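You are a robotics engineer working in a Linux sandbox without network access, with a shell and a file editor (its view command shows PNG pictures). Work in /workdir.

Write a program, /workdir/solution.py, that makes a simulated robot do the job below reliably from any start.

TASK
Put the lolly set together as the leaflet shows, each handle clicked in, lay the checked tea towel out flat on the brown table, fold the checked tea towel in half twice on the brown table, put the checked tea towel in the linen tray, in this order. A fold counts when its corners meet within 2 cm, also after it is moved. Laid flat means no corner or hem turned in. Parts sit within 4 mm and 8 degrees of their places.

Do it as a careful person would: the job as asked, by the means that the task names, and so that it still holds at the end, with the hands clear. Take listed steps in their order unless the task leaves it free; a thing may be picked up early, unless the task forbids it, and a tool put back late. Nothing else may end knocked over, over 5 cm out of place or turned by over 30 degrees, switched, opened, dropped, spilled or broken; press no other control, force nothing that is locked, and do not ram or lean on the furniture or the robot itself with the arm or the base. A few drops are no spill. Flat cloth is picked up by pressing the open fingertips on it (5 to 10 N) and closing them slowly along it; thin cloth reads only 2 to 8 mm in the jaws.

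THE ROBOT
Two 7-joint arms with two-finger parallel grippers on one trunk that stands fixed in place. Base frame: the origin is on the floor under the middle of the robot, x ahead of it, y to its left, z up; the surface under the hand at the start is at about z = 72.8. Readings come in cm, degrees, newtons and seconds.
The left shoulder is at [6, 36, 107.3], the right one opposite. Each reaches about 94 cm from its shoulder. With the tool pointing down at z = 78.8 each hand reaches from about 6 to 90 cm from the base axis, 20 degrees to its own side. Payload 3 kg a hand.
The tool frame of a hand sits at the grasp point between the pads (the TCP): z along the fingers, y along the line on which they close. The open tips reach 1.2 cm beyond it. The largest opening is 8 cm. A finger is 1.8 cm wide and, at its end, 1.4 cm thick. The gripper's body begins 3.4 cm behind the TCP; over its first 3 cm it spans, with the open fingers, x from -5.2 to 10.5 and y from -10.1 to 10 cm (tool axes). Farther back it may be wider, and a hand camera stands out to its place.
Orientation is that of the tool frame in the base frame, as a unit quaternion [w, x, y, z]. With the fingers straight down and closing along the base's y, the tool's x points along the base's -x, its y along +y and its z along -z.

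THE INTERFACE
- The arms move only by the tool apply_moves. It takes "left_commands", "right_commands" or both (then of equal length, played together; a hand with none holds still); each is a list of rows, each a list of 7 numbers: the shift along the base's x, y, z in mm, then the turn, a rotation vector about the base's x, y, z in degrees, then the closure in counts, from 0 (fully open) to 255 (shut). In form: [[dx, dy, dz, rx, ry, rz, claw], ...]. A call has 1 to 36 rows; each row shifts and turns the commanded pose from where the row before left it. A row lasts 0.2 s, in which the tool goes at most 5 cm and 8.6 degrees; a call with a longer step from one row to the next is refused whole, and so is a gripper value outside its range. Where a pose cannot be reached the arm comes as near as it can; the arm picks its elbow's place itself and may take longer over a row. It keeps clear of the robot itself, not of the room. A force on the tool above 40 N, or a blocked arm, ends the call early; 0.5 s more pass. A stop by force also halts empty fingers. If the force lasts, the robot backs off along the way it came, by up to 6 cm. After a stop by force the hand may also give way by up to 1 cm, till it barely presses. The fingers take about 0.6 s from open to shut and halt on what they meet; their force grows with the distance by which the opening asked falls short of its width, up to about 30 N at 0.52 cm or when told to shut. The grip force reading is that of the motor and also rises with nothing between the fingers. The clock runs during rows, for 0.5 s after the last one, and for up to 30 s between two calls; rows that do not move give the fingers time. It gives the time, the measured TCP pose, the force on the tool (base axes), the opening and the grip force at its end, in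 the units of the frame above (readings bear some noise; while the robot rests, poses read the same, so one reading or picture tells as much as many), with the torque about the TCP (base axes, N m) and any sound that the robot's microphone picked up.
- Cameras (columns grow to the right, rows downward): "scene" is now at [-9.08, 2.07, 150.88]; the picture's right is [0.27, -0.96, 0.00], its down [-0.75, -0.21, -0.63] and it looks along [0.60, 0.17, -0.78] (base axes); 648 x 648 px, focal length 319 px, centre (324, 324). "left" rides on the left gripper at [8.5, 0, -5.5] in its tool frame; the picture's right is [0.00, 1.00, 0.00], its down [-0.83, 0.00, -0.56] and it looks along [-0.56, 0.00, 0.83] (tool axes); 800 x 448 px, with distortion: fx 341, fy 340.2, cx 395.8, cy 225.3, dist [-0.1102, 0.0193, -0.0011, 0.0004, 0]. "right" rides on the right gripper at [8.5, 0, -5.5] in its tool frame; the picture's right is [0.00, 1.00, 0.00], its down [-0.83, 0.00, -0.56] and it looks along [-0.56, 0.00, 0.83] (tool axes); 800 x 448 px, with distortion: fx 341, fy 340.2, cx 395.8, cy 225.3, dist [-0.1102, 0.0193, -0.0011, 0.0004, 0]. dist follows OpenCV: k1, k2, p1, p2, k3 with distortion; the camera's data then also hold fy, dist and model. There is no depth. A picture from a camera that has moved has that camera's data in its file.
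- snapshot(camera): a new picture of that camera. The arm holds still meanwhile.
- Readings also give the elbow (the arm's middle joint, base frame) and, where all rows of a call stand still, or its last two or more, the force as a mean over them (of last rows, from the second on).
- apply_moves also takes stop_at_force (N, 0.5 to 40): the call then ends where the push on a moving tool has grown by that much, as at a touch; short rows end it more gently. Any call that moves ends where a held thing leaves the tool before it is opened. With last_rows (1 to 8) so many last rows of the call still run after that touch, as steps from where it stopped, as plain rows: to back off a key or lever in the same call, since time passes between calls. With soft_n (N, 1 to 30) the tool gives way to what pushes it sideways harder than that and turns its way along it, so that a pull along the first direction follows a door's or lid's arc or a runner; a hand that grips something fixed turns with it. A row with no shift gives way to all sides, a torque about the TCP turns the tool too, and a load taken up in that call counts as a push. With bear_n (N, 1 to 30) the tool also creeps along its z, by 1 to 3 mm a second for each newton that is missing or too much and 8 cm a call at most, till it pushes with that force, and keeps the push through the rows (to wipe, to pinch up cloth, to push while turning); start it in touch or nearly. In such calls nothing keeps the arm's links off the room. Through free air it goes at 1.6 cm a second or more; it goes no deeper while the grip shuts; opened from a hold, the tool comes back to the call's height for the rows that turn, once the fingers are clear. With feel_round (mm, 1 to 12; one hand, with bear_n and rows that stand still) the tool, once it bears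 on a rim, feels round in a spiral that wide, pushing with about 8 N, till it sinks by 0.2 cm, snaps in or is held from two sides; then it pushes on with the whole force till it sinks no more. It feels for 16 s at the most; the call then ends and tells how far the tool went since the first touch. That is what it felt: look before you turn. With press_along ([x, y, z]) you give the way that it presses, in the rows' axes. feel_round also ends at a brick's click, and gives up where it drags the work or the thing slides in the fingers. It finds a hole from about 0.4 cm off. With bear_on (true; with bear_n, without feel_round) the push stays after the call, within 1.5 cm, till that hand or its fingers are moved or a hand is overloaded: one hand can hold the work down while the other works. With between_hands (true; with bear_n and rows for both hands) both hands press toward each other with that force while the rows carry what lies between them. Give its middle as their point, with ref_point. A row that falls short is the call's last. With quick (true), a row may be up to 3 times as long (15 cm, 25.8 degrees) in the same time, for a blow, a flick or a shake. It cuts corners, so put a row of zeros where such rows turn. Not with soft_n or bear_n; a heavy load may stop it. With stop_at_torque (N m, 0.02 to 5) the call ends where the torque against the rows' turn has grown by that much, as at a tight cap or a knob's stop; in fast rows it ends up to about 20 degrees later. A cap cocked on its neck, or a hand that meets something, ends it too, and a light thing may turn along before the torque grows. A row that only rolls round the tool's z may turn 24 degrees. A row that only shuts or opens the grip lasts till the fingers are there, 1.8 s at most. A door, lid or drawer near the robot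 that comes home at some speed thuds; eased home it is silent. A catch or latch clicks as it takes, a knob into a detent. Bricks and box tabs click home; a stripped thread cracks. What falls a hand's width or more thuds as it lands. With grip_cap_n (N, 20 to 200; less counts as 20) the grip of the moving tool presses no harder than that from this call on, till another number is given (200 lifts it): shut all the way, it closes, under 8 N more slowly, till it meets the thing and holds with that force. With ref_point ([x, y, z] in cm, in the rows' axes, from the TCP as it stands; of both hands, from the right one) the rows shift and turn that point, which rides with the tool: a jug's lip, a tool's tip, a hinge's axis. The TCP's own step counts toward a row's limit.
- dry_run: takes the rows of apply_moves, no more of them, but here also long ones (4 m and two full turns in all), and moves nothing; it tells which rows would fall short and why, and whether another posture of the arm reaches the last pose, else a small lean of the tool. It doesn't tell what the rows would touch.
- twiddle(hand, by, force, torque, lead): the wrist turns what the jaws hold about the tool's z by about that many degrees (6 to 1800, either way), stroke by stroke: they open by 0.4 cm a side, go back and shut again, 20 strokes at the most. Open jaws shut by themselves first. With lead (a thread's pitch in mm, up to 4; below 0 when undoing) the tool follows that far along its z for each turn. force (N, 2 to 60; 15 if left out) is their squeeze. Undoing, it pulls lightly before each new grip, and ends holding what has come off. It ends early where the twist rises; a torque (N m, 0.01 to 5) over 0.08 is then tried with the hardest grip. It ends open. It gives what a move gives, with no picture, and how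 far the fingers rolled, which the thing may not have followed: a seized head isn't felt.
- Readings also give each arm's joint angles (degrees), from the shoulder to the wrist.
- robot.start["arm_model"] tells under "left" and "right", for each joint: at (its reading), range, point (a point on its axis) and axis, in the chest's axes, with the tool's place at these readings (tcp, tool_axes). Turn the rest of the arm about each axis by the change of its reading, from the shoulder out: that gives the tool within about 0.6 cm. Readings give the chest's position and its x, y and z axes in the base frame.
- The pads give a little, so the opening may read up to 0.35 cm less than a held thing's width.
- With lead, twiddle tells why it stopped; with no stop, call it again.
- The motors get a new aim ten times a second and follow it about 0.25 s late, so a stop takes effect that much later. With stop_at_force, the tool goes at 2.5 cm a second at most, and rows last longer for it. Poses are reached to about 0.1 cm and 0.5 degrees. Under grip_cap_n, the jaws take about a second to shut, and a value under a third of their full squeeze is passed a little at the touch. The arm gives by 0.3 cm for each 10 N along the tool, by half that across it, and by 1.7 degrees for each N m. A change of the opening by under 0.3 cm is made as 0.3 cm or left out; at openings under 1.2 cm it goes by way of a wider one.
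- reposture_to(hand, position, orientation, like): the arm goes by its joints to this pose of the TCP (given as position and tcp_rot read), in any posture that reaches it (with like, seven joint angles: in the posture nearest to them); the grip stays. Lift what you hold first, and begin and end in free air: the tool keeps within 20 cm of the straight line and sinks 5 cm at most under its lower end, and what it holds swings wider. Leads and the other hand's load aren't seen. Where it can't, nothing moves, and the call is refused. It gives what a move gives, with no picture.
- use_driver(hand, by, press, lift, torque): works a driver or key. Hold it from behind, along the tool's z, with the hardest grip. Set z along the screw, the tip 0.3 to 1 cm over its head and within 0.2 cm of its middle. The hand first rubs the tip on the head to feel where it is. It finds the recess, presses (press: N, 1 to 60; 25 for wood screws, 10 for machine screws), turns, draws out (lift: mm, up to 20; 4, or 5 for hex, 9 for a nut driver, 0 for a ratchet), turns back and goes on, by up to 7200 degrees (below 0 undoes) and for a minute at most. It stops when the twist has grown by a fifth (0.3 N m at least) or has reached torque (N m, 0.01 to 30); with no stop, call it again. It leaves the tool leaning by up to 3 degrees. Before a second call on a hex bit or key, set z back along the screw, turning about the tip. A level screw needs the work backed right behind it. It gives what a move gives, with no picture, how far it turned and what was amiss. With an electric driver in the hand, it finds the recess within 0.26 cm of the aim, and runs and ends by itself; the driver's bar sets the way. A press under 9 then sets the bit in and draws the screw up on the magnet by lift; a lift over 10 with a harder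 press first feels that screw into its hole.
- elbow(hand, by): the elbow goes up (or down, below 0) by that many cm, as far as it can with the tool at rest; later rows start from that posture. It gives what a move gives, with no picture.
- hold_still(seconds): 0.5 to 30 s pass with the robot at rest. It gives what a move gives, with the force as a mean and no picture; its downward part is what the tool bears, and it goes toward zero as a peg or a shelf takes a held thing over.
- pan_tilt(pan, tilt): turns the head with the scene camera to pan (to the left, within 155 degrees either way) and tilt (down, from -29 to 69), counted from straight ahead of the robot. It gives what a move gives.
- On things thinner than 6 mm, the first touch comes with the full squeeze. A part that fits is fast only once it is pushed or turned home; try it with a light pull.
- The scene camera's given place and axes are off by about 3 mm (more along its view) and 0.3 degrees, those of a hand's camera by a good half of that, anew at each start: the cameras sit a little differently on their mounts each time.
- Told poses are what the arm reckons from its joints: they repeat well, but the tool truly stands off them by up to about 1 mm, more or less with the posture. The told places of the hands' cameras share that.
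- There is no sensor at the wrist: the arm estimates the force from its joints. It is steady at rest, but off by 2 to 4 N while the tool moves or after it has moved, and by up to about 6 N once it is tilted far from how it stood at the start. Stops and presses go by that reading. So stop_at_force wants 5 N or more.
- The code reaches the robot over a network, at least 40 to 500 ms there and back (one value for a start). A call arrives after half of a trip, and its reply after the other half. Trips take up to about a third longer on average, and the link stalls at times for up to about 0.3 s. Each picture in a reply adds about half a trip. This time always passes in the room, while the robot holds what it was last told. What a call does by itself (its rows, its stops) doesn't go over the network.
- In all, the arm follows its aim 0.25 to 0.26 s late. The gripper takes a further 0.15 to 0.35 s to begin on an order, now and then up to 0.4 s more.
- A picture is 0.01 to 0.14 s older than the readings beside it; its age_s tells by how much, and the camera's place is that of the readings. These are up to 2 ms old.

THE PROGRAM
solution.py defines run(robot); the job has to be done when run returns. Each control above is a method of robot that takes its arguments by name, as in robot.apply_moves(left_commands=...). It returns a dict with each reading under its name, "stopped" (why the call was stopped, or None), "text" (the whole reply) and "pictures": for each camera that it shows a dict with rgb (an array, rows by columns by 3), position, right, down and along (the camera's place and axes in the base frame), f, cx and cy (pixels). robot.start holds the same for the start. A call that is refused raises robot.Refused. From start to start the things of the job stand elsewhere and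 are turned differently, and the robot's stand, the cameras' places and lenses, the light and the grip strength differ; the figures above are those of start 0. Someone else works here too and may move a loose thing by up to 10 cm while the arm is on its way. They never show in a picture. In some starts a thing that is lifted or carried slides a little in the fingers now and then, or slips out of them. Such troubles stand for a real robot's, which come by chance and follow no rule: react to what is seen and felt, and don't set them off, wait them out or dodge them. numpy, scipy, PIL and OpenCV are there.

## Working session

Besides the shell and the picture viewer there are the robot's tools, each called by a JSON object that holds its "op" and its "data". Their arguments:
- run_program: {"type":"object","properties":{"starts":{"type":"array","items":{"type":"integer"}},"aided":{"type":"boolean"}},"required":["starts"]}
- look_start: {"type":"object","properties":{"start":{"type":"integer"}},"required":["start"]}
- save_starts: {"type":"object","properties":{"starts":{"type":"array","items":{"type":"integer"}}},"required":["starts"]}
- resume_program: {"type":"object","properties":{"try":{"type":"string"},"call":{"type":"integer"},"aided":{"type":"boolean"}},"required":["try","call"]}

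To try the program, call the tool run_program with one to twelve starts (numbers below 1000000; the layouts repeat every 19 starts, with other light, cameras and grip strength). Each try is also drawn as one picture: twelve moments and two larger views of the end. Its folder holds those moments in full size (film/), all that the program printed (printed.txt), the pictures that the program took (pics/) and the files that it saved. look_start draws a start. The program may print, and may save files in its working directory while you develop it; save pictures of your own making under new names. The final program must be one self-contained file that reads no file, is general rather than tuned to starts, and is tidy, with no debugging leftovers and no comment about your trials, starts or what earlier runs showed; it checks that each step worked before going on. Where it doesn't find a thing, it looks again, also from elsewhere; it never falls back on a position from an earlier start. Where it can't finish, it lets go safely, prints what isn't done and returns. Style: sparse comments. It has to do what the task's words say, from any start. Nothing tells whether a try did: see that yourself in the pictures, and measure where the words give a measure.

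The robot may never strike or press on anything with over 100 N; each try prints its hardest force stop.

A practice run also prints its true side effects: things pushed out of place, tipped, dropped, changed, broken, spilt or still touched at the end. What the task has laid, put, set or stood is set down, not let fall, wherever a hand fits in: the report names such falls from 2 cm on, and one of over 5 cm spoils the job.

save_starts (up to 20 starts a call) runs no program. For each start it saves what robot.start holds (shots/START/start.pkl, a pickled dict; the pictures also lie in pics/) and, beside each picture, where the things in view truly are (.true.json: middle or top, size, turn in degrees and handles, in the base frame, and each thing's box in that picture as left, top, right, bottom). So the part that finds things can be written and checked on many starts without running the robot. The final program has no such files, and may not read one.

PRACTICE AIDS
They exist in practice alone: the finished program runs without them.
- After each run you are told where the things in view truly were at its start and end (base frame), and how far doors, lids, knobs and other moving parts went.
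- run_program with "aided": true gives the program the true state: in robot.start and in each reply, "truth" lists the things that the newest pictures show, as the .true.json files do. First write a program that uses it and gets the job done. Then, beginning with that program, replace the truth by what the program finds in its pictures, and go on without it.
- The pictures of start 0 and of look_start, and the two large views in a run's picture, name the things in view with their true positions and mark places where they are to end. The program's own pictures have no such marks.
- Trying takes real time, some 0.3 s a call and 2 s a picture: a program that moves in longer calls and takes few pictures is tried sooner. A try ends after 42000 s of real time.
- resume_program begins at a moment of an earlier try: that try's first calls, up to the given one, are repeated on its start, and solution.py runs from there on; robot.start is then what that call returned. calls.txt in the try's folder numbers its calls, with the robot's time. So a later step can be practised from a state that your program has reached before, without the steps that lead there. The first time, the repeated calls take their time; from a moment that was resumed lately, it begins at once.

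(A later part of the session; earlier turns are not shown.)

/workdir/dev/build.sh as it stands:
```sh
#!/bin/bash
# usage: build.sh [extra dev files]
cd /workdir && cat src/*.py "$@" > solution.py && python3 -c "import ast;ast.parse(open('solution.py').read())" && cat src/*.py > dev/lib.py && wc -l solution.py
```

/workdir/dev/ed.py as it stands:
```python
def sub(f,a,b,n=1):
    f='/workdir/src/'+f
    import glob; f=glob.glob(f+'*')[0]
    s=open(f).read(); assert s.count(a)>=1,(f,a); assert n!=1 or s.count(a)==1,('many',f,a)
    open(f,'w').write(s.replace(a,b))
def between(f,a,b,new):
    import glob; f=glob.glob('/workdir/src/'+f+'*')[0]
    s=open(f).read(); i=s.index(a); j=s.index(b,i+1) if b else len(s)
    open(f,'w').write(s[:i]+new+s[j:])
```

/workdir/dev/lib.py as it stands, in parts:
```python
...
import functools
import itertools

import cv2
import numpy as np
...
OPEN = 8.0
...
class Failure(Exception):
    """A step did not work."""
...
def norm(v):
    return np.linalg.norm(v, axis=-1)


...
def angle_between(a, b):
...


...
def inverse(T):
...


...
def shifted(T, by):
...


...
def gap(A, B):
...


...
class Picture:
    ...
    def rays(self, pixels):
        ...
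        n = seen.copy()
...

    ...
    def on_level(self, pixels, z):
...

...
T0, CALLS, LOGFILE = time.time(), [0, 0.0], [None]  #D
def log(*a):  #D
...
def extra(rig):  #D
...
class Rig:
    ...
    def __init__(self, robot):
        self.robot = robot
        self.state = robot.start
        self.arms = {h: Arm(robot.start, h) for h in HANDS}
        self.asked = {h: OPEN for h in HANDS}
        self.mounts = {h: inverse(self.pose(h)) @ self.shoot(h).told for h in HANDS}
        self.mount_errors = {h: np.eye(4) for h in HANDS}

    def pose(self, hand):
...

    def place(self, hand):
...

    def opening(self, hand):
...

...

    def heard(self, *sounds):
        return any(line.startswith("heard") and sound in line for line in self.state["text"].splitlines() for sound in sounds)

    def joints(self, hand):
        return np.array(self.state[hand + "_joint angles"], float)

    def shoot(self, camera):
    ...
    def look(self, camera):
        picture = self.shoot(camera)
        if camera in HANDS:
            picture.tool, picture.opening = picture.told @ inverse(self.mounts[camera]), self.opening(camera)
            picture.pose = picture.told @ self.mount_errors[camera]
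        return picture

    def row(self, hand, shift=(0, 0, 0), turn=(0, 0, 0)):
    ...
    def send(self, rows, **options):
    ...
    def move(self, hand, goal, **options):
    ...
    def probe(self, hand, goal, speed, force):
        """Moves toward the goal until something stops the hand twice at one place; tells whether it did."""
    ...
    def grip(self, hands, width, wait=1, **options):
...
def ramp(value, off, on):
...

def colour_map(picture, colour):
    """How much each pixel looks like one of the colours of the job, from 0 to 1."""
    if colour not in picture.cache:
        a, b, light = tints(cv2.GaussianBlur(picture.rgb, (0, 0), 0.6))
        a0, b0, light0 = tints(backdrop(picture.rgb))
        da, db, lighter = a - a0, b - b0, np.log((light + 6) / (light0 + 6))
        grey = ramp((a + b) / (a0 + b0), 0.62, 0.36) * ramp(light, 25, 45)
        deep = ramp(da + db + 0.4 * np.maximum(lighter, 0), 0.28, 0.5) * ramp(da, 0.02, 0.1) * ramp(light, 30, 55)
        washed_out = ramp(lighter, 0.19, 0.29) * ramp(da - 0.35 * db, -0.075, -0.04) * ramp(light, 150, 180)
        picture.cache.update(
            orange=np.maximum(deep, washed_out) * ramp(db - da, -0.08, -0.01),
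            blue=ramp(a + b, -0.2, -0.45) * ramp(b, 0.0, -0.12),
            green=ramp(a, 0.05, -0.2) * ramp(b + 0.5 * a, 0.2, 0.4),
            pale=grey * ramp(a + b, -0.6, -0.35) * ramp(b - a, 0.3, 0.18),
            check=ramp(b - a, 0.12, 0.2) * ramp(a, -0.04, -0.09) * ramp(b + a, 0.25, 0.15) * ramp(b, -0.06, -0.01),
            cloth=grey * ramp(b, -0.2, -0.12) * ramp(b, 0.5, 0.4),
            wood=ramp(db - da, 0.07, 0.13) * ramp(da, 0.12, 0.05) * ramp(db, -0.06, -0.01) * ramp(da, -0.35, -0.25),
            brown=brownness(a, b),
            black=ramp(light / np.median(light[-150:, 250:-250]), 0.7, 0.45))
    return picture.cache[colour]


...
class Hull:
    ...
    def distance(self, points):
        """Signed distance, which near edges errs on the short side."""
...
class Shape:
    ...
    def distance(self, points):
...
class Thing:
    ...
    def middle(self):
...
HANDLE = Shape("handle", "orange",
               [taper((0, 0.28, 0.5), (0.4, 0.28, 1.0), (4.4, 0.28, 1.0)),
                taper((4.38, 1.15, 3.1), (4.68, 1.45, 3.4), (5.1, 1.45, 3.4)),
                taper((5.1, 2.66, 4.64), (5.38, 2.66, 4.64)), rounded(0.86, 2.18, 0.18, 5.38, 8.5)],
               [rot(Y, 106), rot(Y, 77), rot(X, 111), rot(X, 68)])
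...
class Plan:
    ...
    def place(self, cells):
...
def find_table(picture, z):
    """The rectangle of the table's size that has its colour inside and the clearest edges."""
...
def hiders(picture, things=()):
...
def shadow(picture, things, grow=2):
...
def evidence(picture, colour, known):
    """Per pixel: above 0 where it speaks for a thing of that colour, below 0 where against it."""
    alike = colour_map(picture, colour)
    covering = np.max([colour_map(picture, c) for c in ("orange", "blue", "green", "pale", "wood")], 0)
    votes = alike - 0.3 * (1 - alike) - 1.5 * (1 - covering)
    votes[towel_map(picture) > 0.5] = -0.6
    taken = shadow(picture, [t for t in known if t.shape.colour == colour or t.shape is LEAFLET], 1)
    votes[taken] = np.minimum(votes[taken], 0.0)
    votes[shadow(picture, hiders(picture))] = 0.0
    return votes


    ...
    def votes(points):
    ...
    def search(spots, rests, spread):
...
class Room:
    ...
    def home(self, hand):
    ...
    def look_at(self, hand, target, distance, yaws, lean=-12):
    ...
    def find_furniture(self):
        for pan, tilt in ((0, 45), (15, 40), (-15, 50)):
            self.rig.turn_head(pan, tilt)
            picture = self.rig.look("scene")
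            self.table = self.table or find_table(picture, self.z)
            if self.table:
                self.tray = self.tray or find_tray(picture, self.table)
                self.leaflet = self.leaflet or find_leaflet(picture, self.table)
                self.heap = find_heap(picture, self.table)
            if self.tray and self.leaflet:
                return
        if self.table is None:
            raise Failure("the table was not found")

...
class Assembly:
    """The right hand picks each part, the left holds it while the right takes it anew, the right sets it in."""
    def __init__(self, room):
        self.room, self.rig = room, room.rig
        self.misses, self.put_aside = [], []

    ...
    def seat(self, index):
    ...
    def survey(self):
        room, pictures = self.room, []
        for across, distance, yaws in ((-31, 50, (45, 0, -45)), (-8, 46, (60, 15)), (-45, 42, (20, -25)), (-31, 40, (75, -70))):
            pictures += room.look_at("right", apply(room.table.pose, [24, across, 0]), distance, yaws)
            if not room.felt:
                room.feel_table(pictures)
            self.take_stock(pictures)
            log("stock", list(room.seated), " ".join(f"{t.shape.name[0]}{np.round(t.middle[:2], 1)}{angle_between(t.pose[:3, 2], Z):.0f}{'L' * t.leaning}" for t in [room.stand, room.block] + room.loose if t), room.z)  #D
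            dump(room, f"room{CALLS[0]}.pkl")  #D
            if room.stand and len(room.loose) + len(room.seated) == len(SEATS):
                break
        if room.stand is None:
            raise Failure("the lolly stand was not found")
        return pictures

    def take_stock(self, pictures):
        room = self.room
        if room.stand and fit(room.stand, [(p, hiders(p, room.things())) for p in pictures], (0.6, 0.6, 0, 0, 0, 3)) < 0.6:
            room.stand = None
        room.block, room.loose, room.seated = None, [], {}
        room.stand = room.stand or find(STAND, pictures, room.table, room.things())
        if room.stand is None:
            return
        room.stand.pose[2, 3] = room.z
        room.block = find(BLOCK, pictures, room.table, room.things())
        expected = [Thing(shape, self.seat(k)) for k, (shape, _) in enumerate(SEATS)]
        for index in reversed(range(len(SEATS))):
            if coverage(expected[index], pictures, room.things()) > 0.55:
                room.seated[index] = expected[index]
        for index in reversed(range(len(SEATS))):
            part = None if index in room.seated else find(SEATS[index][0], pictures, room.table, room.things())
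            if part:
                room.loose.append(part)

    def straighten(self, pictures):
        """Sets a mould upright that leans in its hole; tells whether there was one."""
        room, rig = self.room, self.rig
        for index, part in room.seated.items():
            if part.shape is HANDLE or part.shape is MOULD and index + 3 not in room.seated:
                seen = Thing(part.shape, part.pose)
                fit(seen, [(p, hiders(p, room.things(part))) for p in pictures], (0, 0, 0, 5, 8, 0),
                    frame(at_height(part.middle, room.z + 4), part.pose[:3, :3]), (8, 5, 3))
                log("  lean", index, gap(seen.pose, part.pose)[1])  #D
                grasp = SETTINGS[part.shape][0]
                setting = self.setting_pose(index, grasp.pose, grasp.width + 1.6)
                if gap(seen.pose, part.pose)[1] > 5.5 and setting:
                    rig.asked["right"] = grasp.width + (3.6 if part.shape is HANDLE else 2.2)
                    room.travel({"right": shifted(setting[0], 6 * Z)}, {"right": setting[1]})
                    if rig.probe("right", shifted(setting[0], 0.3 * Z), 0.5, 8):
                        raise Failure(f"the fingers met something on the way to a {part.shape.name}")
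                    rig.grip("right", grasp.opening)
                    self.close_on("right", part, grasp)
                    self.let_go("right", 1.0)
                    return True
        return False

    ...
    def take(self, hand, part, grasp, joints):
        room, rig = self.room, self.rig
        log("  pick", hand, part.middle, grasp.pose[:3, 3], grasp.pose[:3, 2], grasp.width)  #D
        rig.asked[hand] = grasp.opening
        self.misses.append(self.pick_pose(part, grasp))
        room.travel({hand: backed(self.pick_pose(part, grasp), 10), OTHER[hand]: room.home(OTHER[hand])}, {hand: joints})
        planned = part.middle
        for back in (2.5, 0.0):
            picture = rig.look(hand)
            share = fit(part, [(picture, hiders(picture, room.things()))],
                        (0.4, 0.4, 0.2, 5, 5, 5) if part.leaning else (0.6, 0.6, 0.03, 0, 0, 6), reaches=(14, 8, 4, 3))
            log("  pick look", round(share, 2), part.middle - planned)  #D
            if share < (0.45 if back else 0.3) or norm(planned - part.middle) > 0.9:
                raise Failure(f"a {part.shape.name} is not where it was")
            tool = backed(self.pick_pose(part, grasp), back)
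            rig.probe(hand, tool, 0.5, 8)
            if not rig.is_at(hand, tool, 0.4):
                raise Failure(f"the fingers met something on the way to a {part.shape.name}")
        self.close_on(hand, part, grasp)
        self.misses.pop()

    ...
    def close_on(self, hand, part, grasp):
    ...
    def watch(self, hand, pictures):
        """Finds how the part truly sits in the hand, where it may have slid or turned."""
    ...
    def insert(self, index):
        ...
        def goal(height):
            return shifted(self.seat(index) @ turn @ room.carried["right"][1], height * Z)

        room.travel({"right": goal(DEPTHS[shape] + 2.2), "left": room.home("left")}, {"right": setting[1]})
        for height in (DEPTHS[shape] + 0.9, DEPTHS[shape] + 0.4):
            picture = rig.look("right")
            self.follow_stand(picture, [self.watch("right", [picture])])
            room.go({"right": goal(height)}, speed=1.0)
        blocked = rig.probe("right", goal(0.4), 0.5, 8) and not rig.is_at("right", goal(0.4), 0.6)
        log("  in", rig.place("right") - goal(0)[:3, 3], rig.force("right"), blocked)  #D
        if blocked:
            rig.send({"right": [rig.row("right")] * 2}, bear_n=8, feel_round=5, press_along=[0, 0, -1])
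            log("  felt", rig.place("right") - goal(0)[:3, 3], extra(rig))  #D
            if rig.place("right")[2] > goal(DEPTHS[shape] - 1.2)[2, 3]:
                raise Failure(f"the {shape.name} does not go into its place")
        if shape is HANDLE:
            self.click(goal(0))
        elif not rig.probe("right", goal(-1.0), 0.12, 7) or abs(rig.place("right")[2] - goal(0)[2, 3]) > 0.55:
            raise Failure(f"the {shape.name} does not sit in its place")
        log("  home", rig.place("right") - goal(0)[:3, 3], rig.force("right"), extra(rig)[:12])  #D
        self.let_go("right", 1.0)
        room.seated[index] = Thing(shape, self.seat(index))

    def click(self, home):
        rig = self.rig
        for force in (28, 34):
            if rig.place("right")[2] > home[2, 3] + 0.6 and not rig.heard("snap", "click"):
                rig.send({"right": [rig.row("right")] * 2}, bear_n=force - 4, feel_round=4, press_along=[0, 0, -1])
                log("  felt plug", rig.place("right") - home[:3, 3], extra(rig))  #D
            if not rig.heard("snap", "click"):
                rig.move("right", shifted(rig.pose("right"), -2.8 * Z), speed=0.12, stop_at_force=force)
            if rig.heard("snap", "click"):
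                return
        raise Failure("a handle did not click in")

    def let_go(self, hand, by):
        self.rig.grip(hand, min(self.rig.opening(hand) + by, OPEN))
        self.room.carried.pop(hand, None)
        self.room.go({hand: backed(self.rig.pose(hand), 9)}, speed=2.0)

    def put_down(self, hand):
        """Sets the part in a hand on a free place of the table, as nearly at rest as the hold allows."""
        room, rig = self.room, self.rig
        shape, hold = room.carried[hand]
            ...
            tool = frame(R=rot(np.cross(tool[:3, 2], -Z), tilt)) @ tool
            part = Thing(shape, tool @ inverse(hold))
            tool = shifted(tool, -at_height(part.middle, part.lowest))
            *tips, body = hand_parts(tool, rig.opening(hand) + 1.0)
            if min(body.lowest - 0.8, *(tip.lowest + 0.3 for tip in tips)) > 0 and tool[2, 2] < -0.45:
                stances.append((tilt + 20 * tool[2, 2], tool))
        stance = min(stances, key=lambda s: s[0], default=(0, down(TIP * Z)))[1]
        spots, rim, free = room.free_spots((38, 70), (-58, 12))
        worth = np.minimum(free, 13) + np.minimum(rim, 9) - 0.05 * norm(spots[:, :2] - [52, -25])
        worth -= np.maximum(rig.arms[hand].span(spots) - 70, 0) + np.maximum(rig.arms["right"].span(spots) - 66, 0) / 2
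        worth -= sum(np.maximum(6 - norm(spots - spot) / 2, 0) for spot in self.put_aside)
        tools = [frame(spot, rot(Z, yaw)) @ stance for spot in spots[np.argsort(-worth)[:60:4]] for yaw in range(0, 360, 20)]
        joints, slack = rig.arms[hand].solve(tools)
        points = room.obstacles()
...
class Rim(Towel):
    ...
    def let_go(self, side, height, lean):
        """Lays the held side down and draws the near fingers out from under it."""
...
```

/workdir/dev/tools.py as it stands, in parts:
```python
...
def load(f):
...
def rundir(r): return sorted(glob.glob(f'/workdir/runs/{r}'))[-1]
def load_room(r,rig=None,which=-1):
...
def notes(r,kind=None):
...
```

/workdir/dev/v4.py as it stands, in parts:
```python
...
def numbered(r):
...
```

```bash
cd /workdir; grep -n "class Picture" -A62 src/00_core.py; sed -n 1,236p src/18_room.py; sed -n 274,300p src/18_room.py
```

```text
122:class Picture:
123-    def __init__(self, data, camera):
124-        self.rgb = np.ascontiguousarray(data["rgb"])
125-        self.camera, self.tool, self.opening = camera, None, OPEN
126-        self.told = aim(data["position"], data["along"], data["right"])
127-        self.pose = self.told
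128-        self.focal = np.array([data["f"], data.get("fy", data["f"])], float)
129-        self.centre = np.array([data["cx"], data["cy"]], float) - 0.5
130-        self.dist = np.array(data.get("dist", np.zeros(5)), float)
131-        self.height, self.width = self.rgb.shape[:2]
132-        self.cache = {}
133-
134-    @property
135-    def eye(self):
136-        return self.pose[:3, 3]
137-
138-    def _distort(self, n):
139-        k1, k2, p1, p2, _ = self.dist
140-        x, y = n[..., 0], n[..., 1]
141-        r2 = np.minimum(x * x + y * y, 4.0)
142-        gain = 1 + k1 * r2 + k2 * r2 * r2
143-        return np.stack([x * gain + 2 * p1 * x * y + p2 * (r2 + 2 * x * x),
144-                         y * gain + p1 * (r2 + 2 * y * y) + 2 * p2 * x * y], -1)
145-
146-    def depth(self, points):
147-        return (np.asarray(points, float) - self.eye) @ self.pose[:3, 2]
148-
149-    def project(self, points):
150-        local = (np.asarray(points, float) - self.eye) @ self.pose[:3, :3]
151-        flat = np.clip(local[..., :2] / np.maximum(local[..., 2:], 1e-3), -12, 12)
152-        return self._distort(flat) * self.focal + self.centre
153-
154-    def rays(self, pixels):
155-        seen = (np.asarray(pixels, float) - self.centre) / self.focal
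156-        n = seen.copy()
157-        for _ in range(12 if self.dist.any() else 0):
158-            n += seen - self._distort(n)
159-        return unit(np.concatenate([n, np.ones_like(n[..., :1])], -1) @ self.pose[:3, :3].T)
160-
161-    def on_plane(self, pixels, point, normal=Z):
162-        rays = self.rays(pixels)
163-        return self.eye + rays * (((point - self.eye) @ normal) / (rays @ normal))[..., None]
164-
165-    def on_level(self, pixels, z):
166-        return self.on_plane(pixels, z * Z)
167-
168-    def inside(self, pixels, margin=0):
169-        u, v = pixels[..., 0], pixels[..., 1]
170-        return (u >= margin) & (v >= margin) & (u <= self.width - 1 - margin) & (v <= self.height - 1 - margin)
171-
172-
173-def sample(image, pixels, mode=cv2.INTER_LINEAR):
174-    pixels = np.asarray(pixels, np.float32)
175-    grid = pixels if pixels.ndim == 3 else pixels.reshape(1, -1, 2)
176-    return cv2.remap(image, grid, None, mode).reshape(pixels.shape[:-1] + image.shape[2:])
177-
178-
179-def triangulate(eyes, rays):
180-    """The point nearest to all rays, and its greatest distance from one."""
181-    across = [np.eye(3) - np.outer(r, r) for r in rays]
182-    point = np.linalg.lstsq(sum(across), sum(a @ e for a, e in zip(across, eyes)), rcond=None)[0]
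183-    return point, max(norm(a @ (point - e)) for a, e in zip(across, eyes))
184-
class Room:
    """What stands where, and moves of the arms that keep clear of it."""

    def __init__(self, rig):
        self.rig = rig
        self.table = self.rim = self.tray = self.leaflet = self.stand = self.block = None
        self.loose, self.seated, self.carried, self.pinched = [], {}, {}, {}
        self.heap, self.felt = np.zeros((0, 3)), False

    @property
    def z(self):
        return TABLE_HEIGHT if self.table is None else self.table.pose[2, 3]

    def things(self, but=None):
        fixed = [self.tray, self.leaflet, self.stand, self.block]
        return [t for t in fixed + self.loose + list(self.seated.values()) if t is not None and t is not but]

    def obstacles(self, but=None):
        return np.vstack([np.zeros((1, 3))] + [t.skin for t in self.things(but)])

    def hand_room(self, parts, points):
        return min(clearance(parts, points), *(p.lowest - self.z for p in parts))

    def arm_room(self, hand, joints, points):
        balls = self.rig.arms[hand].balls(joints)[0]
        high = points[points[:, 2] > balls[:, 2].min() - ARM_RADIUS - 4]
        return norm(balls[:, None] - high).min(initial=balls[:, 2].min() - self.z) - ARM_RADIUS

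    def room_between(self, joints):
        """Distance from each arm to the other arm and hand."""
        balls = {h: self.rig.arms[h].balls(joints[h])[0] for h in HANDS}
        room = norm(balls["left"][:, None] - balls["right"]).min() - 2 * ARM_RADIUS
        for hand in HANDS:
            body = Thing(GRIPPER, self.rig.arms[hand].tool_at(joints[hand]))
            room = min(room, body.distance(balls[OTHER[hand]]).min() - ARM_RADIUS)
        return room

    def solids(self, hand, tool):
        parts = hand_parts(tool, self.rig.asked[hand])
        if hand in self.carried:
            shape, hold = self.carried[hand]
            parts.append(Thing(shape, tool @ inverse(hold)))
        return parts

    def raised(self, pose, level):
        return shifted(pose, max(0.0, self.z + level - pose[2, 3]) * Z)

    def ways(self, hand, start, goal):
        """Ways from one pose with its joints to another, which rise over what stands between.

        The tool turns as evenly turning joints would turn it. With a part in the hand, the ways that
        keep it low and far from the table's rim come first.
        """
        arm, relief, shares = self.rig.arms[hand], self.relief(), np.linspace(0, 1, 41)
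        poses = np.array(arm.path(start[1], goal[1], start[0], goal[0], shares))
        solids = self.solids(hand, np.eye(4))
        cloud = np.unique(skin_of(solids).round(), axis=0) @ poses[:, :3, :3].transpose(0, 2, 1)
        tracks, (a, b), found = [poses[:, :3, 3]], poses[[0, -1], :3, 3], []
        if hand in self.carried:
            for bulge, (early, late) in itertools.product((0, 7, -7, 14, -14, 21, -21), ((0, 1), (0, 0.5), (0.5, 1))):
                s = ramp(shares, early, late)[:, None]
                tracks.append(a + s * (b - a) + bulge * np.sin(np.pi * s) * unit(np.cross(b - a, Z)))
        for track, spare in itertools.product(tracks, (0, 8, 18)):
            points = track[:, None] + cloud
            lift = (self.z + relief(points) - points[..., 2]).max(1) + spare + 1.5 * (hand not in self.carried) * np.sin(np.pi * shares)
            lift = ndimage.maximum_filter1d(np.maximum(lift, 0), 3)
            track = track + (lift - 50 * np.abs(shares[:, None] - shares)).max(1, keepdims=True) * Z
            load = track + poses[:, :3, :3] @ solids[-1].middle
            risk = load[:, 2] + (0.7 * np.maximum(18 - self.rim_distance(load), 0) if hand in self.carried else 0)
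            found.append((risk.max() + risk.mean() + 0.04 * norm(np.diff(load, axis=0)).sum() + 0.1 * spare, track))
        steps = np.clip(np.arange(-4, len(shares) + 4), 0, len(shares) - 1)
        for _, track in sorted(found, key=lambda way: way[0]):
            way = poses[steps]
            way[:, :3, 3] = np.vstack([np.linspace(a, track[0], 5)[:-1], track, np.linspace(track[-1], b, 5)[1:]])
            joints, slack = arm.solve(way, start[1] + shares[steps, None] * (goal[1] - start[1]), 12)
            if slack.min() >= 0:
                yield way, joints

    def mutual_room(self, now, ways):
        room = 3.0
        for k in range(1, len(next(iter(ways.values()))[0]), 2):
            tools, joints = ({h: ways[h][part][k] if h in ways else now[h][part] for h in HANDS} for part in (0, 1))
            room = min(room, self.room_between(joints))
            if gap(*tools.values())[0] < 40:
                room = clearance(self.solids("left", tools["left"]), skin_of(self.solids("right", tools["right"])), room)
        return room

    def route(self, now, goals):
        """The first ways to the goals on which the arms have room, and that room."""
        points, chosen, least = self.obstacles(), {}, np.inf
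        for hand in sorted(goals, key=lambda h: h not in self.carried):
            best = -np.inf, None
            for way in itertools.islice(self.ways(hand, now[hand], goals[hand]), 30):
                rooms = np.array([self.arm_room(hand, joints, points) for joints in way[1]])
                room = min(rooms[:7].min() + max(1.0, 1.5 - rooms[0]), rooms[7:-6].min(), rooms[-6:].min() + 1.0)
                if room > best[0] and len(chosen) + 1 == len(goals):
                    room = min(room, self.mutual_room(now, {**chosen, hand: way}))
                if room > best[0] + 0.2:
                    best = room, way
                if room > 1.2:
                    break
            if best[1] is None:
                return best
            least, chosen[hand] = min(least, best[0]), best[1]
        return least, chosen

    def travel(self, goals, seeds=None):
        """Takes the hands to their goals, one after the other if need be."""
        rig, best, stops = self.rig, (-np.inf, []), {}
        for hand, goal in goals.items():
            (joints,), (slack,) = rig.arms[hand].solve(goal, (seeds or {}).get(hand))
            if slack < 0:
                raise Failure(f"a goal is out of the {hand} arm's reach")
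            if not rig.is_at(hand, goal, 0.2):
                stops[hand] = goal, joints
        homes = {h: (self.home(h), rig.arms[h].solve(self.home(h))[0][0]) for h in stops if h not in self.carried}
        orders = [[stops] if stops else []]
        if len(stops) == 2:
            orders += [[{a: stops[a]}, {b: stops[b]}] for a, b in OTHER.items()]
            orders += [[{b: homes[b]}, {a: stops[a]}, {b: stops[b]}] for a, b in OTHER.items() if b in homes]
        elif homes:
            orders.append([homes, stops])
        for posture, order in itertools.product((rig.joints, lambda h: rig.arms[h].solve(rig.pose(h))[0][0]), orders):
            now, legs, room = {h: (rig.pose(h), posture(h)) for h in HANDS}, [], np.inf
            for leg in order:
                free, ways = self.route(now, leg)
                now, legs, room = {**now, **leg}, legs + [ways], min(room, free)
            if room > best[0] + 0.3:
                best = room, legs
            if room > 1.0:
                break
        log("travel", list(goals), round(best[0], 1), [list(w) for w in best[1]]) if best[0] < 1.2 or len(best[1]) > 1 else 0  #D
        if best[0] < 0.3:
            raise Failure("there is no clear way for the arms")
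        for ways in best[1]:
            [log("    high", h, *(round(f([self.solids(h, t)[-1].middle[2] - self.z for t in ways[h][0]]), 1) for f in (np.mean, np.max))) for h in ways if h in self.carried]  #D
            self.check(rig.swing(ways, 2.5 if set(ways) & set(self.carried) else 4.6), {h: way[0][-1] for h, way in ways.items()})

    def go(self, goals, **options):
        if not all(self.rig.is_at(h, goal, 0.05) for h, goal in goals.items()):
            stopped = self.rig.move_both(goals, **options)
            if not stopped and not all(self.rig.is_at(h, goal, 0.3) for h, goal in goals.items()):
                stopped = self.rig.move_both(goals)
            for hand, goal in goals.items():
                if not stopped and not self.rig.is_at(hand, goal) and min(goal[2, 3], self.rig.place(hand)[2]) > self.z + 25:
                    self.rig.reposture(hand, goal)
            self.check(stopped, goals)

    def check(self, stopped, goals):
        if stopped:
            raise Failure(f"a move was stopped: {stopped}")
        if not all(self.rig.is_at(h, goal, 0.6) for h, goal in goals.items()):
            log(self.rig.state["text"])  #D
            raise Failure("a hand did not get to its goal")

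    def home(self, hand):
        return down([42, 50 * SIDE[hand], self.z + 48], 0, 20)

    def park(self, hands=HANDS):
        rig = self.rig
        for _ in range(4):
            with contextlib.suppress(Failure):
                return self.travel({h: self.home(h) for h in hands})
            log("PARK escape")  #D
            for hand in hands:
                way = [shifted(rig.pose(hand), 4 * Z + out * unit(self.home(hand)[:3, 3] - rig.place(hand))) for out in (0, 7)]
                if not rig.move(hand, way, speed=1.5) and not rig.is_at(hand, way[-1], 3.0):
                    with contextlib.suppress(Failure):
                        rig.reposture(hand, shifted(way[-1], 10 * Z))
        raise Failure("the arms do not get clear")

    def vantage(self, hand, target, distance, yaw, lean=-12):
        """The reachable pose nearest to the wished one from which a hand's camera looks at the target."""
        poses, costs = [], []
        for turn, tilt, scale in itertools.product((0, 20, -20, 45, -45), (0, 12, -12, 24, -24, 40), (1, 0.8, 1.2)):
            tool = down((0, 0, 0), yaw + turn, lean + tilt)
            camera = tool @ self.rig.mounts[hand]
            poses.append(shifted(tool, target - scale * distance * camera[:3, 2] - camera[:3, 3]))
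            costs.append(abs(turn) + abs(tilt) + 60 * abs(scale - 1))
        joints, slack = self.rig.arms[hand].solve(poses)
        points = self.obstacles()
        for k in np.argsort(costs + 2 * np.maximum(22 - slack, 0)):
            if slack[k] > 3 and min(self.hand_room(hand_parts(poses[k], OPEN), points),
                                    self.arm_room(hand, joints[k], points),
                                    self.room_between({hand: joints[k], OTHER[hand]: self.rig.joints(OTHER[hand])})) > 2.5:
                return poses[k]
        return None

    def look_at(self, hand, target, distance, yaws, lean=-12):
        pictures = []
        for yaw in yaws:
            pose = self.vantage(hand, target, distance, yaw, lean)
            if pose is not None:
                self.travel({hand: pose})
                pictures.append(self.rig.look(hand))
        return pictures

    def hidden(self, picture):
        """Pixels in which the robot or a thing hides the table."""
        rig, things = self.rig, hiders(picture, self.things(self.tray))
        arms = np.zeros((picture.height, picture.width), np.uint8)
        for hand in set(HANDS) - {picture.camera}:
            things += hand_parts(rig.pose(hand), rig.opening(hand))
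            for ball in [*rig.arms[hand].balls(rig.joints(hand))[0], *rig.arms[hand].housings(rig.joints(hand))]:
                Thing(BALL, frame(ball)).draw(picture, arms)
        return shadow(picture, things, 3) | (arms > 0)

    def towel_site(self, but=()):
        """The best place for the open towel, its long side across."""
        sites = np.array([frame((x, y, 0), rot(Z, turn)) for turn, x, y in
                          itertools.product(range(-9, 10, 3), np.arange(19, 27, 0.5), range(-8, 22))])
        corners = np.array([apply(site, CORNERS) for site in sites])
        points = apply(inverse(self.table.pose), np.vstack([t.skin for t in self.things() if t not in but]))
        points = points[points[:, 2] < 2]
        free = np.array([(np.abs(apply(inverse(site), points)) - CORNERS[0])[:, :2].max(1).min() for site in sites])
        reach = np.max([self.rig.arms[h].span(apply(self.table.pose, corners[:, k])) for k, h in enumerate(HANDS)], 0)
        lacks = np.maximum([5 - free, 4.5 - corners[..., 0].min(1), (reach - 82) / 2], 0)
        k = np.argmin((lacks ** 2).sum(0) + 0.1 * reach)
        return self.table.pose @ sites[k]

    def rim_site(self, but=()):
        """The place on the table's rim, in front of the robot, behind which there is room for the towel folded once."""
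        front = apply(inverse(self.table.pose), 15 * X)[1]
        sites = [self.table.pose @ frame((-1.2, front + left, 0)) for left in range(16)]
        points = skin_of(t for t in self.things() if t not in but)
        lacks = [max(4.5 - Thing(LANE, site).distance(points).min(), 0) for site in sites]
        cramps = [max(29 - self.elbow_room(site), 0) for site in sites]
        return sites[np.argmin(np.square(lacks) + np.square(cramps) + np.arange(16))]

    def elbow_room(self, site):
        return min(self.rig.arms[h].span(apply(site, [-3, 10.5 * SIDE[h], 0])) for h in HANDS)

    def calibrate_cameras(self):
        pictures = {h: [] for h in HANDS}
        for width in (5.0, 1.5):
            self.rig.grip(HANDS, width)
            raise Failure("the table is not where it was seen")
        rise, self.felt = (rig.place("right")[2] - touch[2, 3]) * Z, True
        for thing in [self.table] + self.things():
            thing.pose = shifted(thing.pose, rise)
        self.go({"right": shifted(touch, 16 * Z)})

    def rim_distance(self, points):
        local = apply(inverse(self.table.pose), points)
        return np.min([local[:, 0], 70 - local[:, 0], 64 - np.abs(local[:, 1])], 0)

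    def free_spots(self, xs, ys):
        """Places on the table and the distance of each from its rim and from the nearest thing."""
        spots = Plan(frame(self.z * Z), xs, ys, 2.0).points.reshape(-1, 3)
        taken = cKDTree(np.vstack([self.obstacles(), self.heap])[:, :2])
        return spots, self.rim_distance(spots), taken.query(spots[:, :2])[0]

    def relief(self):
        """A function that tells how high over the table a hand has to keep at given points."""
        plan = Plan(frame(), (0, 140), (-130, 130), 1.0)
        heights = np.full(plan.points.shape[:2], 2.0, np.float32)
        points = np.vstack([self.obstacles() + 2 * Z, self.heap + 1.5 * Z])
        columns, rows = np.clip(plan.cells(points).round().astype(int), 0, (139, 259)).T
        np.maximum.at(heights, (rows, columns), points[:, 2] - self.z)
        heights = cv2.dilate(heights, disc(2))
        return lambda places: sample(heights, plan.cells(places), cv2.INTER_NEAREST)
```

```bash
cd /workdir/dev; cat > e.py <<'E'
from ed import *
sub('00','self.camera, self.tool, self.opening = camera, None, OPEN','self.camera, self.tool, self.opening, self.table = camera, None, OPEN, None')
sub('05','        self.state = robot.start\n','        self.state, self.table = robot.start, None\n')
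sub('05','        picture = self.shoot(camera)\n','        picture = self.shoot(camera)\n        picture.table = self.table\n')
sub('18','self.table = self.table or find_table(picture, self.z)','self.table = self.rig.table = self.table or find_table(picture, self.z)')
sub('10','''def colour_map(picture, colour):''','''def background(picture):
    """The pixels that look toward the table's top, and those that look past it to the floor."""
    if picture.table is None:
        return np.float32(0), np.float32(1)
    pixels = np.stack(np.meshgrid(np.arange(1.5, picture.width, 4), np.arange(1.5, picture.height, 4)), -1)
    falling = picture.rays(pixels)[..., 2] < -0.1
    top = falling & (picture.table.distance(picture.on_level(pixels, picture.table.pose[2, 3])) < 0.1)
    return [cv2.resize(mask.astype(np.float32), (picture.width, picture.height)) for mask in (top, falling & ~top)]


def colour_map(picture, colour):''')
sub('10','''        picture.cache.update(
            orange=np.maximum(deep, washed_out) * ramp(db - da, -0.08, -0.01),''','''        glaring = ramp(light, 235, 250) * ramp(lighter, 0.08, 0.15) * ramp(b, 0.03, 0.07)
        top, floor = background(picture)
        picture.cache.update(
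            orange=np.max([deep * ramp(db - da - 0.25 * floor, -0.33, -0.26), washed_out * ramp(db - da, -0.08, -0.01),
                           glaring * top], 0),''')
sub('16','''    votes[shadow(picture, hiders(picture))] = 0.0
    return votes
''','''    votes[shadow(picture, hiders(picture))] = 0.0
    return np.minimum(votes, 1 - 0.9 * background(picture)[1])
''')
sub('22','''        room, pictures = self.room, []
        for across''','''        room = self.room
        pictures = room.look_at("right", self.misses[-1][:3, 3], 30, (60, -60)) if self.misses else []
        for across''')
sub('22','''(0.45 if back else 0.3)''','''(0.58 - 0.03 * min(len(self.misses), 5) if back else 0.3)''')
sub('22','''np.minimum(rim, 9) - 0.05''','''2 * np.minimum(rim, 10) - 0.05''')
sub('22','''            self.click(goal(0))
''','''            self.click(self.seat(index) @ turn @ hold)
''')
between('22','    def click(self, home):','    def let_go(','''    def click(self, home):
        """Presses a handle home; where it stays cocked in its mould, the fingers let it settle and take it anew."""
        rig = self.rig
        for force in (28, 31, 34):
            if rig.place("right")[2] > home[2, 3] + 0.6 and not rig.heard("snap", "click"):
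                rig.send({"right": [rig.row("right")] * 2}, bear_n=force - 4, feel_round=4, press_along=[0, 0, -1])
                log("  felt plug", rig.place("right") - home[:3, 3], extra(rig))  #D
            if not rig.heard("snap", "click"):
                rig.move("right", shifted(rig.pose("right"), -2.8 * Z), speed=0.12, stop_at_force=force)
            if rig.heard("snap", "click"):
                return
            log("  no click", rig.place("right") - home[:3, 3], extra(rig))  #D
            for step in (lambda: rig.grip("right", rig.opening("right") + 1.2), lambda: rig.move("right", shifted(home, 0.4 * Z), speed=0.3),
                         lambda: rig.grip("right", 0.0)):
                step()
                if rig.heard("snap", "click"):
                    return
        raise Failure("a handle did not click in")

''')
E
python3 e.py; ./build.sh; cat fake.py | head -40; cat fk2.py | head -60; grep -h "heard" ../runs/1*/log.txt | grep -o "heard[^|]*" | sed -E 's/[0-9.]+//g' | sort | uniq -c | sort -rn | head
```

```text
2826 solution.py
from tools import *
import lib
class FakeRobot:
    class Refused(Exception): pass
    def __init__(s,st):
        s.start=pickle.load(open(f'/workdir/shots/{st}/start.pkl','rb')); s.arms={h:Arm(s.start,h) for h in HANDS}
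        s.q={h:np.array(s.start[h+'_joint angles']) for h in HANDS}; s.T={h:read_pose(s.start,h) for h in HANDS}; s.w={h:8 for h in HANDS}; s.t=0; s.floor={h:0 for h in HANDS}; s.rep=0
    def snapshot(s,camera): return s.start
    def reply(s):
        r=dict(stopped=None,text='',clock=s.t); lib.CALLS[1]=s.t
        for h in HANDS:
            x,y,z,w=Rotation.from_matrix(s.T[h][:3,:3]).as_quat()
            r.update({h+'_position':s.T[h][:3,3],h+'_tcp_rot':[w,x,y,z],h+'_gripper_width':max(s.w[h],s.floor[h]),h+'_wrist_force':[0,0,0],h+'_finger_force':20,h+'_joint angles':s.q[h]})
        return r
    def apply_moves(s,**k):
        for h in HANDS:
            for r in k.get(h+'_commands',[]):
                n=len(k[h+'_commands'])
                s.T[h]=frame(s.T[h][:3,3]+np.array(r[:3])/10,cv2.Rodrigues(np.radians(r[3:6]))[0]@s.T[h][:3,:3]); s.w[h]=8*(1-r[6]/255)
                q,sl=s.arms[h].solve(s.T[h],s.q[h],rounds=8); s.q[h]=q[0]
        s.t+=.2*n+.8; return s.reply()
    def reposture_to(s,hand,position,orientation,like):
        s.q[hand]=np.array(like); s.t+=3; s.rep+=1; return s.reply()
    def hold_still(s,seconds): return s.reply()
def fake_room(st):
    rig=Rig(FakeRobot(st)); room=load_room(f'01[45]_start{st}',rig); room.park(); return room
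from fake import *
lib.LOGFILE[0]=open('/dev/null','w')
lib.tell=lib.true=lib.errs=lambda *a:None; lib.PAR={}
class O:
    def __init__(s,*a): pass
    def corner_like(s,tip,inward,w): return Corner(tip,inward,90)
    def span(s,c,d): return c.tip+d*c.inward,5
    def square(s,t,i): return t
    def reach(s,t,i): return 0
lib.Outline=O
def pr(s,h,g,*a): s.move(h,g); return False
Rig.probe=pr
lib.locate_tray=lambda room:room.park()
def take(s,hand,part,grasp,joints):
    s.room.travel({hand:backed(s.pick_pose(part,grasp),10)},{hand:joints}); s.rig.move(hand,s.pick_pose(part,grasp)); s.room.carried[hand]=part.shape,inverse(part.pose)@s.rig.pose(hand)
Assembly.take=take
def ready(st,shift=(0,0,0)):
    room=fake_room(st); room.loose=[]; rig=room.rig; rig.robot.floor={h:.2 for h in HANDS}
    for t in [room.table]+room.things(): t.pose=shifted(t.pose,np.array(shift,float))
    A=Assembly(room); room.seated={k:Thing(s,A.seat(k)) for k,(s,_) in enumerate(SEATS)}
    for _ in range(3):
        if not A.make_room(): break
        room.park()
    room.tray=Thing(TRAY_WALLS,room.tray.pose); room.rim=room.rim_site(); room.heap=np.zeros((0,3))
    return room
def real(run):
    d=load_room(run).d; r=FakeRobot(0); r.start.update(d['start']); r.arms={h:Arm(r.start,h) for h in HANDS}
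    r.q={h:np.array(r.start[h+'_joint angles']) for h in HANDS}; r.T={h:read_pose(r.start,h) for h in HANDS}
    rig=Rig(r); rig.mounts=d['mounts']; room=load_room(run,rig); room.park(); r.floor={h:.2 for h in HANDS}
    room.tray=Thing(TRAY_WALLS,room.tray.pose); room.rim=room.rim_site(); room.heap=np.zeros((0,3)); return room
     68 heard: snap 
```

```bash
cd /workdir/dev; cat > e.py <<'E'
from ed import *
between('05','    def heard(self','    def joints(self','')
sub('05','        self.state, self.table = robot.start, None\n','        self.state, self.table, self.clicked = robot.start, None, False\n')
sub('05','''**options)
        return self.state["stopped"]''','''**options)
        self.clicked |= bool(re.search("^heard.*(snap|click)", self.state["text"], re.MULTILINE))
        return self.state["stopped"]''')
sub('00','import itertools\n','import itertools\nimport re\n')
between('22','    def click(self, home):','    def let_go(','''    def click(self, index, home):
        """Presses a handle home; where it stays cocked in its mould, the fingers let it settle and take it anew."""
        rig = self.rig
        for force in (28, 31, 34):
            if rig.place("right")[2] > home[2, 3] + 0.6 and not rig.clicked:
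                rig.send({"right": [rig.row("right")] * 2}, bear_n=force - 4, feel_round=4, press_along=[0, 0, -1])
                log("  felt plug", rig.place("right") - home[:3, 3], extra(rig))  #D
            if not rig.clicked:
                rig.move("right", shifted(rig.pose("right"), -2.8 * Z), speed=0.12, stop_at_force=force)
            if not rig.clicked:
                log("  no click", rig.place("right") - home[:3, 3], extra(rig))  #D
                rig.grip("right", rig.opening("right") + 1.2)
                rig.move("right", shifted(home, 0.4 * Z), speed=0.3)
                rig.grip("right", 0.0)
            if rig.clicked:
                return self.pressed.add(index)
        raise Failure("a handle did not click in")

''')
sub('22','self.click(self.seat(index) @ turn @ hold)','self.click(index, self.seat(index) @ turn @ hold)')
sub('22','        blocked = rig.probe("right", goal(0.4)','        rig.clicked = False\n        blocked = rig.probe("right", goal(0.4)')
sub('22','self.misses, self.put_aside = [], []','self.misses, self.put_aside, self.pressed = [], [], set()')
sub('22','''"""Sets a mould upright that leans in its hole; tells whether there was one."""''','''"""Sets a part right that leans in its place or has not been pressed home; tells whether there was one."""''')
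sub('22','''                if gap(seen.pose, part.pose)[1] > 5.5 and setting:''','''                loose = part.shape is HANDLE and index not in self.pressed
                if setting and (loose or gap(seen.pose, part.pose)[1] > 5.5):''')
sub('22','''                    rig.grip("right", grasp.opening)
                    self.close_on("right", part, grasp)
''','''                    rig.clicked = False
                    rig.grip("right", grasp.opening)
                    self.close_on("right", part, grasp)
                    if loose:
                        self.pressed.add(index)
                        with contextlib.suppress(Failure):
                            self.click(index, setting[0])
''')
E
python3 e.py; ./build.sh; grep -n "heard" ../src/*.py; cat > t5.py <<'E'
from v4 import *
import lib
lib.LOGFILE[0]=open('/dev/null','w')
class R: pass
for r in sys.argv[1:]:
    num=numbered(r); L=[l for l in open(rundir(r)+'/log.txt') if 'stock' in l][0]; n=int(L[1:].split()[0])
    room=load_room(r,which=0); old=list(room.loose); ps=[]
    for k,f in num.items():
        if 12<k<=n and 'right' in f:
            p=load(f); p.opening=1.5; p.pose=p.told@room.d['errors']['right']; p.table=room.table; ps.append(p)
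    A=Assembly.__new__(Assembly); A.room=room; room.stand=None; A.take_stock(ps)
    print(r,len(ps),len(old),len(room.loose),' '.join('%s%.0f:%.2f/%.2f%s'%(t.shape.name[0],angle_between(t.pose[:3,2],Z),*t.score,'' if any(norm(o.middle-t.middle)<.3 for o in old) else ' NEW%s'%t.middle[:2]) for t in room.loose),flush=True)
E
R=$(ls ../runs | grep -E "^(106|111)_"); time (echo $R | xargs -n 12 -P 2 python3 t5.py)
```

```text
2831 solution.py
../src/05_rig.py:44:        self.clicked |= bool(re.search("^heard.*(snap|click)", self.state["text"], re.MULTILINE))
106_start1 3 7 7 f180:0.92/0.99 h106:0.98/0.96 h106:0.93/0.97 h106:0.93/0.96 m180:0.99/1.00 m180:0.94/1.00 m180:0.98/0.98
111_start17 3 7 7 f180:0.95/0.97 h106:0.97/0.99 h106:0.97/0.96 h106:0.93/0.96 m180:0.99/1.00 m180:0.94/1.00 m180:0.91/1.00
106_start17 3 7 7 f180:0.95/0.97 h106:0.97/0.99 h106:0.95/0.98 h106:0.94/0.94 m180:0.97/1.00 m180:0.94/1.00 m180:0.94/1.00
111_start22 3 7 7 f180:0.92/1.00 h106:0.94/0.97 h106:0.91/0.94 h106:0.92/0.62 m180:0.93/1.00 m180:0.87/1.00 m180:0.87/0.99
106_start18 3 7 7 f180:0.92/0.99 h106:0.97/1.00 h106:0.94/0.99 h106:0.94/0.97 m180:0.99/1.00 m180:0.98/1.00 m180:0.97/1.00
111_start24 3 7 7 f180:0.95/0.99 h106:0.96/0.95 h106:1.00/0.50 h106:0.83/0.40 m180:0.98/1.00 m180:0.98/1.00 m180:0.98/1.00
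106_start19 3 7 7 f180:0.99/1.00 h106:0.94/0.93 h106:0.94/0.93 h106:0.90/0.93 m180:0.98/1.00 m180:0.95/1.00 m180:0.93/1.00
111_start25 3 7 7 f180:0.99/1.00 h106:0.98/0.99 h106:0.96/0.97 h106:0.98/0.84 m180:0.99/1.00 m180:0.98/1.00 m180:0.96/1.00
106_start2 3 7 7 f180:0.77/1.00 h106:0.99/0.99 h106:0.96/1.00 h106:0.95/0.91 m180:1.00/1.00 m180:0.98/1.00 m180:0.97/1.00
111_start31 3 7 7 f180:0.95/0.96 h106:0.97/0.99 h106:0.93/1.00 h106:0.94/0.92 m180:0.98/1.00 m180:0.98/1.00 m180:0.97/1.00
106_start28 3 7 7 f180:0.93/0.98 h106:0.96/0.96 h106:0.95/0.94 h106:0.88/0.89 m180:0.98/1.00 m180:0.96/1.00 m180:0.89/1.00
111_start32 3 7 7 f180:0.94/0.96 h106:0.95/0.98 h106:0.94/0.94 h106:0.90/0.83 m180:0.94/1.00 m180:0.93/1.00 m180:0.88/1.00
106_start29 3 7 7 f180:0.91/1.00 h106:0.94/0.92 h68:0.89/0.78 h106:1.00/0.52 m180:0.99/1.00 m180:0.99/1.00 m180:0.96/1.00
111_start33 3 7 7 f180:0.88/0.97 h106:0.98/0.97 h106:0.97/0.98 h106:0.95/0.97 m180:0.99/1.00 m180:0.96/1.00 m180:0.96/1.00
106_start30 3 7 7 f180:0.89/0.98 h106:0.99/0.99 h106:0.93/0.95 h106:0.96/0.86 m180:1.00/1.00 m180:0.94/1.00 m180:0.95/0.99
111_start34 3 7 7 f180:0.90/0.94 h106:0.96/0.99 h106:0.94/0.78 h106:0.97/0.75 m180:0.98/1.00 m180:0.97/1.00 m180:0.97/0.99
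106_start35 3 7 7 f180:0.95/0.99 h106:0.93/0.99 h106:0.93/0.97 h106:0.91/0.95 m180:0.93/1.00 m180:0.90/1.00 m180:0.85/0.94
111_start38 3 5 7 f180:0.86/0.57 h106:0.93/0.89 h106:0.91/0.61 NEW[ 51.89 -34.67] h106:0.90/0.58 NEW[ 62.73 -33.93] m180:0.97/1.00 m180:0.97/1.00 m180:0.96/0.99
106_start4 3 7 7 f180:0.94/0.86 h106:0.96/1.00 h106:0.95/0.98 h106:0.94/0.92 m180:1.00/1.00 m180:0.99/1.00 m180:0.99/1.00
111_start47 3 7 7 f180:0.96/0.98 h106:0.95/0.96 h106:0.91/0.87 h106:0.92/0.84 m180:0.96/1.00 m180:0.93/1.00 m180:0.84/1.00
106_start7 3 7 7 f180:0.95/0.99 h106:0.95/0.99 h106:0.89/0.97 h106:0.95/0.89 m180:0.99/1.00 m180:0.98/1.00 m180:0.94/1.00
106_start8 3 7 7 f180:0.92/1.00 h106:0.97/1.00 h106:0.97/1.00 h106:0.95/1.00 m180:0.98/1.00 m180:0.96/1.00 m180:0.91/0.97
111_start48 3 7 7 f180:0.90/0.95 h106:0.94/0.87 h68:0.87/0.93 h106:0.93/0.83 m180:0.93/0.98 m180:0.91/0.99 m180:0.90/0.95
111_start49 3 6 7 f180:0.86/0.95 h106:0.98/0.98 h106:0.90/0.97 h106:0.86/0.71 NEW[ 52.78 -42.11] m180:0.98/1.00 m180:0.95/1.00 m180:0.90/1.00
real	0m37.194s
user	1m9.182s
sys	0m0.292s
```

```bash
cd /workdir/dev; cat > t6.py <<'E'
from v4 import *
import lib,io
for r in sys.argv[1:]:
    num=numbered(r); room=load_room(r,which=0); f=open(rundir(r)+'/notes.pkl','rb'); out=[]
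    L={int(l[1:].split()[0]):l for l in open(rundir(r)+'/log.txt') if ' watch ' in l}
    while True:
        try: d=pickle.load(f)
        except EOFError: break
        if d['kind']!='watch' or d['shape']!='handle': continue
        ks=[k for k in sorted(num) if k<=d['call']][-d['n']:]; ps=[]
        for k in ks:
            p=load(num[k]); p.opening=d['openings'][p.camera]; p.tool=p.told@inverse(room.d['mounts'][p.camera]); p.pose=p.told@room.d['errors'][p.camera]; p.table=room.table; ps.append(p)
        class G:
            pose=staticmethod(lambda h:d['poses'][h]); opening=staticmethod(lambda h:d['openings'][h])
        room.things=lambda but=None:[Thing(SH[n],P) for n,P in d['things']]; room.carried={d['hand']:(HANDLE,d['hold'])}
        A=Assembly.__new__(Assembly); A.room=room; A.rig=G; lib.LOGFILE[0]=s=io.StringIO(); lib.note=lambda *a,**k:0
        nums=lambda l:[float(x) for x in re.findall(r'-?\d+\.\d*',l.split('watch')[1])]
        try: A.watch(d['hand'],ps); n=nums(s.getvalue())
        except Failure: n=[0]*7
        o=nums(L[d['call']]) if d['call'] in L else [0]*7
        out.append('%d:%.2f>%.2f(%.0f>%.0f)'%(d['call'],o[0],n[0],o[5],n[5]))
    print(r,*out,flush=True)
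E
echo 111_start47 111_start25 111_start34 106_start28 106_start35 111_start38 111_start32 111_start22| xargs -n 4 -P 2 python3 t6.py
```

```text
106_start35 141:0.57>0.74(-0>-0) 150:0.74>0.78(1>1) 157:0.85>0.89(-4>-1) 159:0.84>0.86(2>2) 175:0.77>0.83(0>0) 185:0.76>0.78(1>1) 192:0.74>0.86(-3>-1) 194:0.82>0.85(-1>2) 235:0.65>0.71(1>1) 244:0.69>0.70(1>1) 251:0.88>0.88(-1>-1) 253:0.79>0.87(-2>0)
111_start38 153:0.65>0.80(1>1) 162:0.81>0.86(1>1) 169:0.78>0.77(-1>-1) 171:0.69>0.79(-1>0)
111_start47 145:0.67>0.67(1>1) 154:0.85>0.87(2>2) 161:0.81>0.86(-2>-1) 163:0.85>0.83(-3>0) 179:0.88>0.89(-0>-0) 188:0.71>0.73(1>1) 195:0.78>0.87(-1>-1) 197:0.85>0.84(-5>0) 232:0.00>0.72(0>2) 259:0.00>0.75(0>0) 287:0.00>0.71(0>1) 348:0.88>0.89(-0>-1) 358:0.85>0.84(1>1) 365:0.72>0.86(-1>-1) 367:0.81>0.86(-1>-0)
111_start25 140:0.91>0.90(0>0) 149:0.86>0.87(1>1) 156:0.65>0.77(-2>-1) 158:0.75>0.80(-3>1) 174:0.76>0.79(0>0) 184:0.75>0.76(1>1) 191:0.82>0.82(-2>-2) 193:0.79>0.79(0>-0) 234:0.89>0.89(0>0) 243:0.87>0.87(1>1) 250:0.78>0.78(-1>-1) 252:0.76>0.78(-0>-0)
111_start32 138:0.86>0.88(-0>-0) 148:0.65>0.66(1>1) 155:0.80>0.88(-7>-2) 157:0.87>0.87(4>5) 173:0.84>0.85(-0>-0) 183:0.82>0.83(1>1) 190:0.57>0.88(5>-2) 192:0.69>0.70(-3>-0) 209:0.80>0.84(-0>-0) 218:0.87>0.90(0>0) 226:0.89>0.89(0>0) 228:0.89>0.89(-0>-0)
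111_start22 143:0.81>0.86(1>1) 153:0.87>0.87(1>1) 160:0.80>0.81(-1>-1) 162:0.79>0.79(0>0) 178:0.76>0.78(1>0) 188:0.89>0.89(1>1) 195:0.81>0.80(-1>-1) 197:0.79>0.78(0>0) 216:0.79>0.83(-0>-0) 225:0.96>0.96(-0>-0) 232:0.81>0.81(-1>-1) 234:0.82>0.82(0>0)
111_start34 171:0.73>0.76(1>1) 181:0.80>0.83(1>1) 188:0.76>0.79(-4>-1) 190:0.79>0.78(3>4) 206:0.75>0.80(1>1) 216:0.65>0.65(1>1) 223:0.72>0.78(-1>-1) 225:0.69>0.78(-3>0) 265:0.64>0.65(1>1) 274:0.75>0.77(2>2) 281:0.77>0.79(-2>-0) 283:0.78>0.79(-1>1)
106_start28 142:0.63>0.74(0>0) 152:0.81>0.85(1>1) 159:0.89>0.88(-1>-1) 161:0.90>0.89(0>0) 177:0.53>0.74(-1>-0) 187:0.76>0.77(1>1) 195:0.49>0.85(6>-2) 197:0.49>0.60(0>0) 214:0.57>0.76(-0>-0) 224:0.81>0.85(1>1) 232:0.77>0.88(-4>-1) 234:0.83>0.87(-0>3)
```

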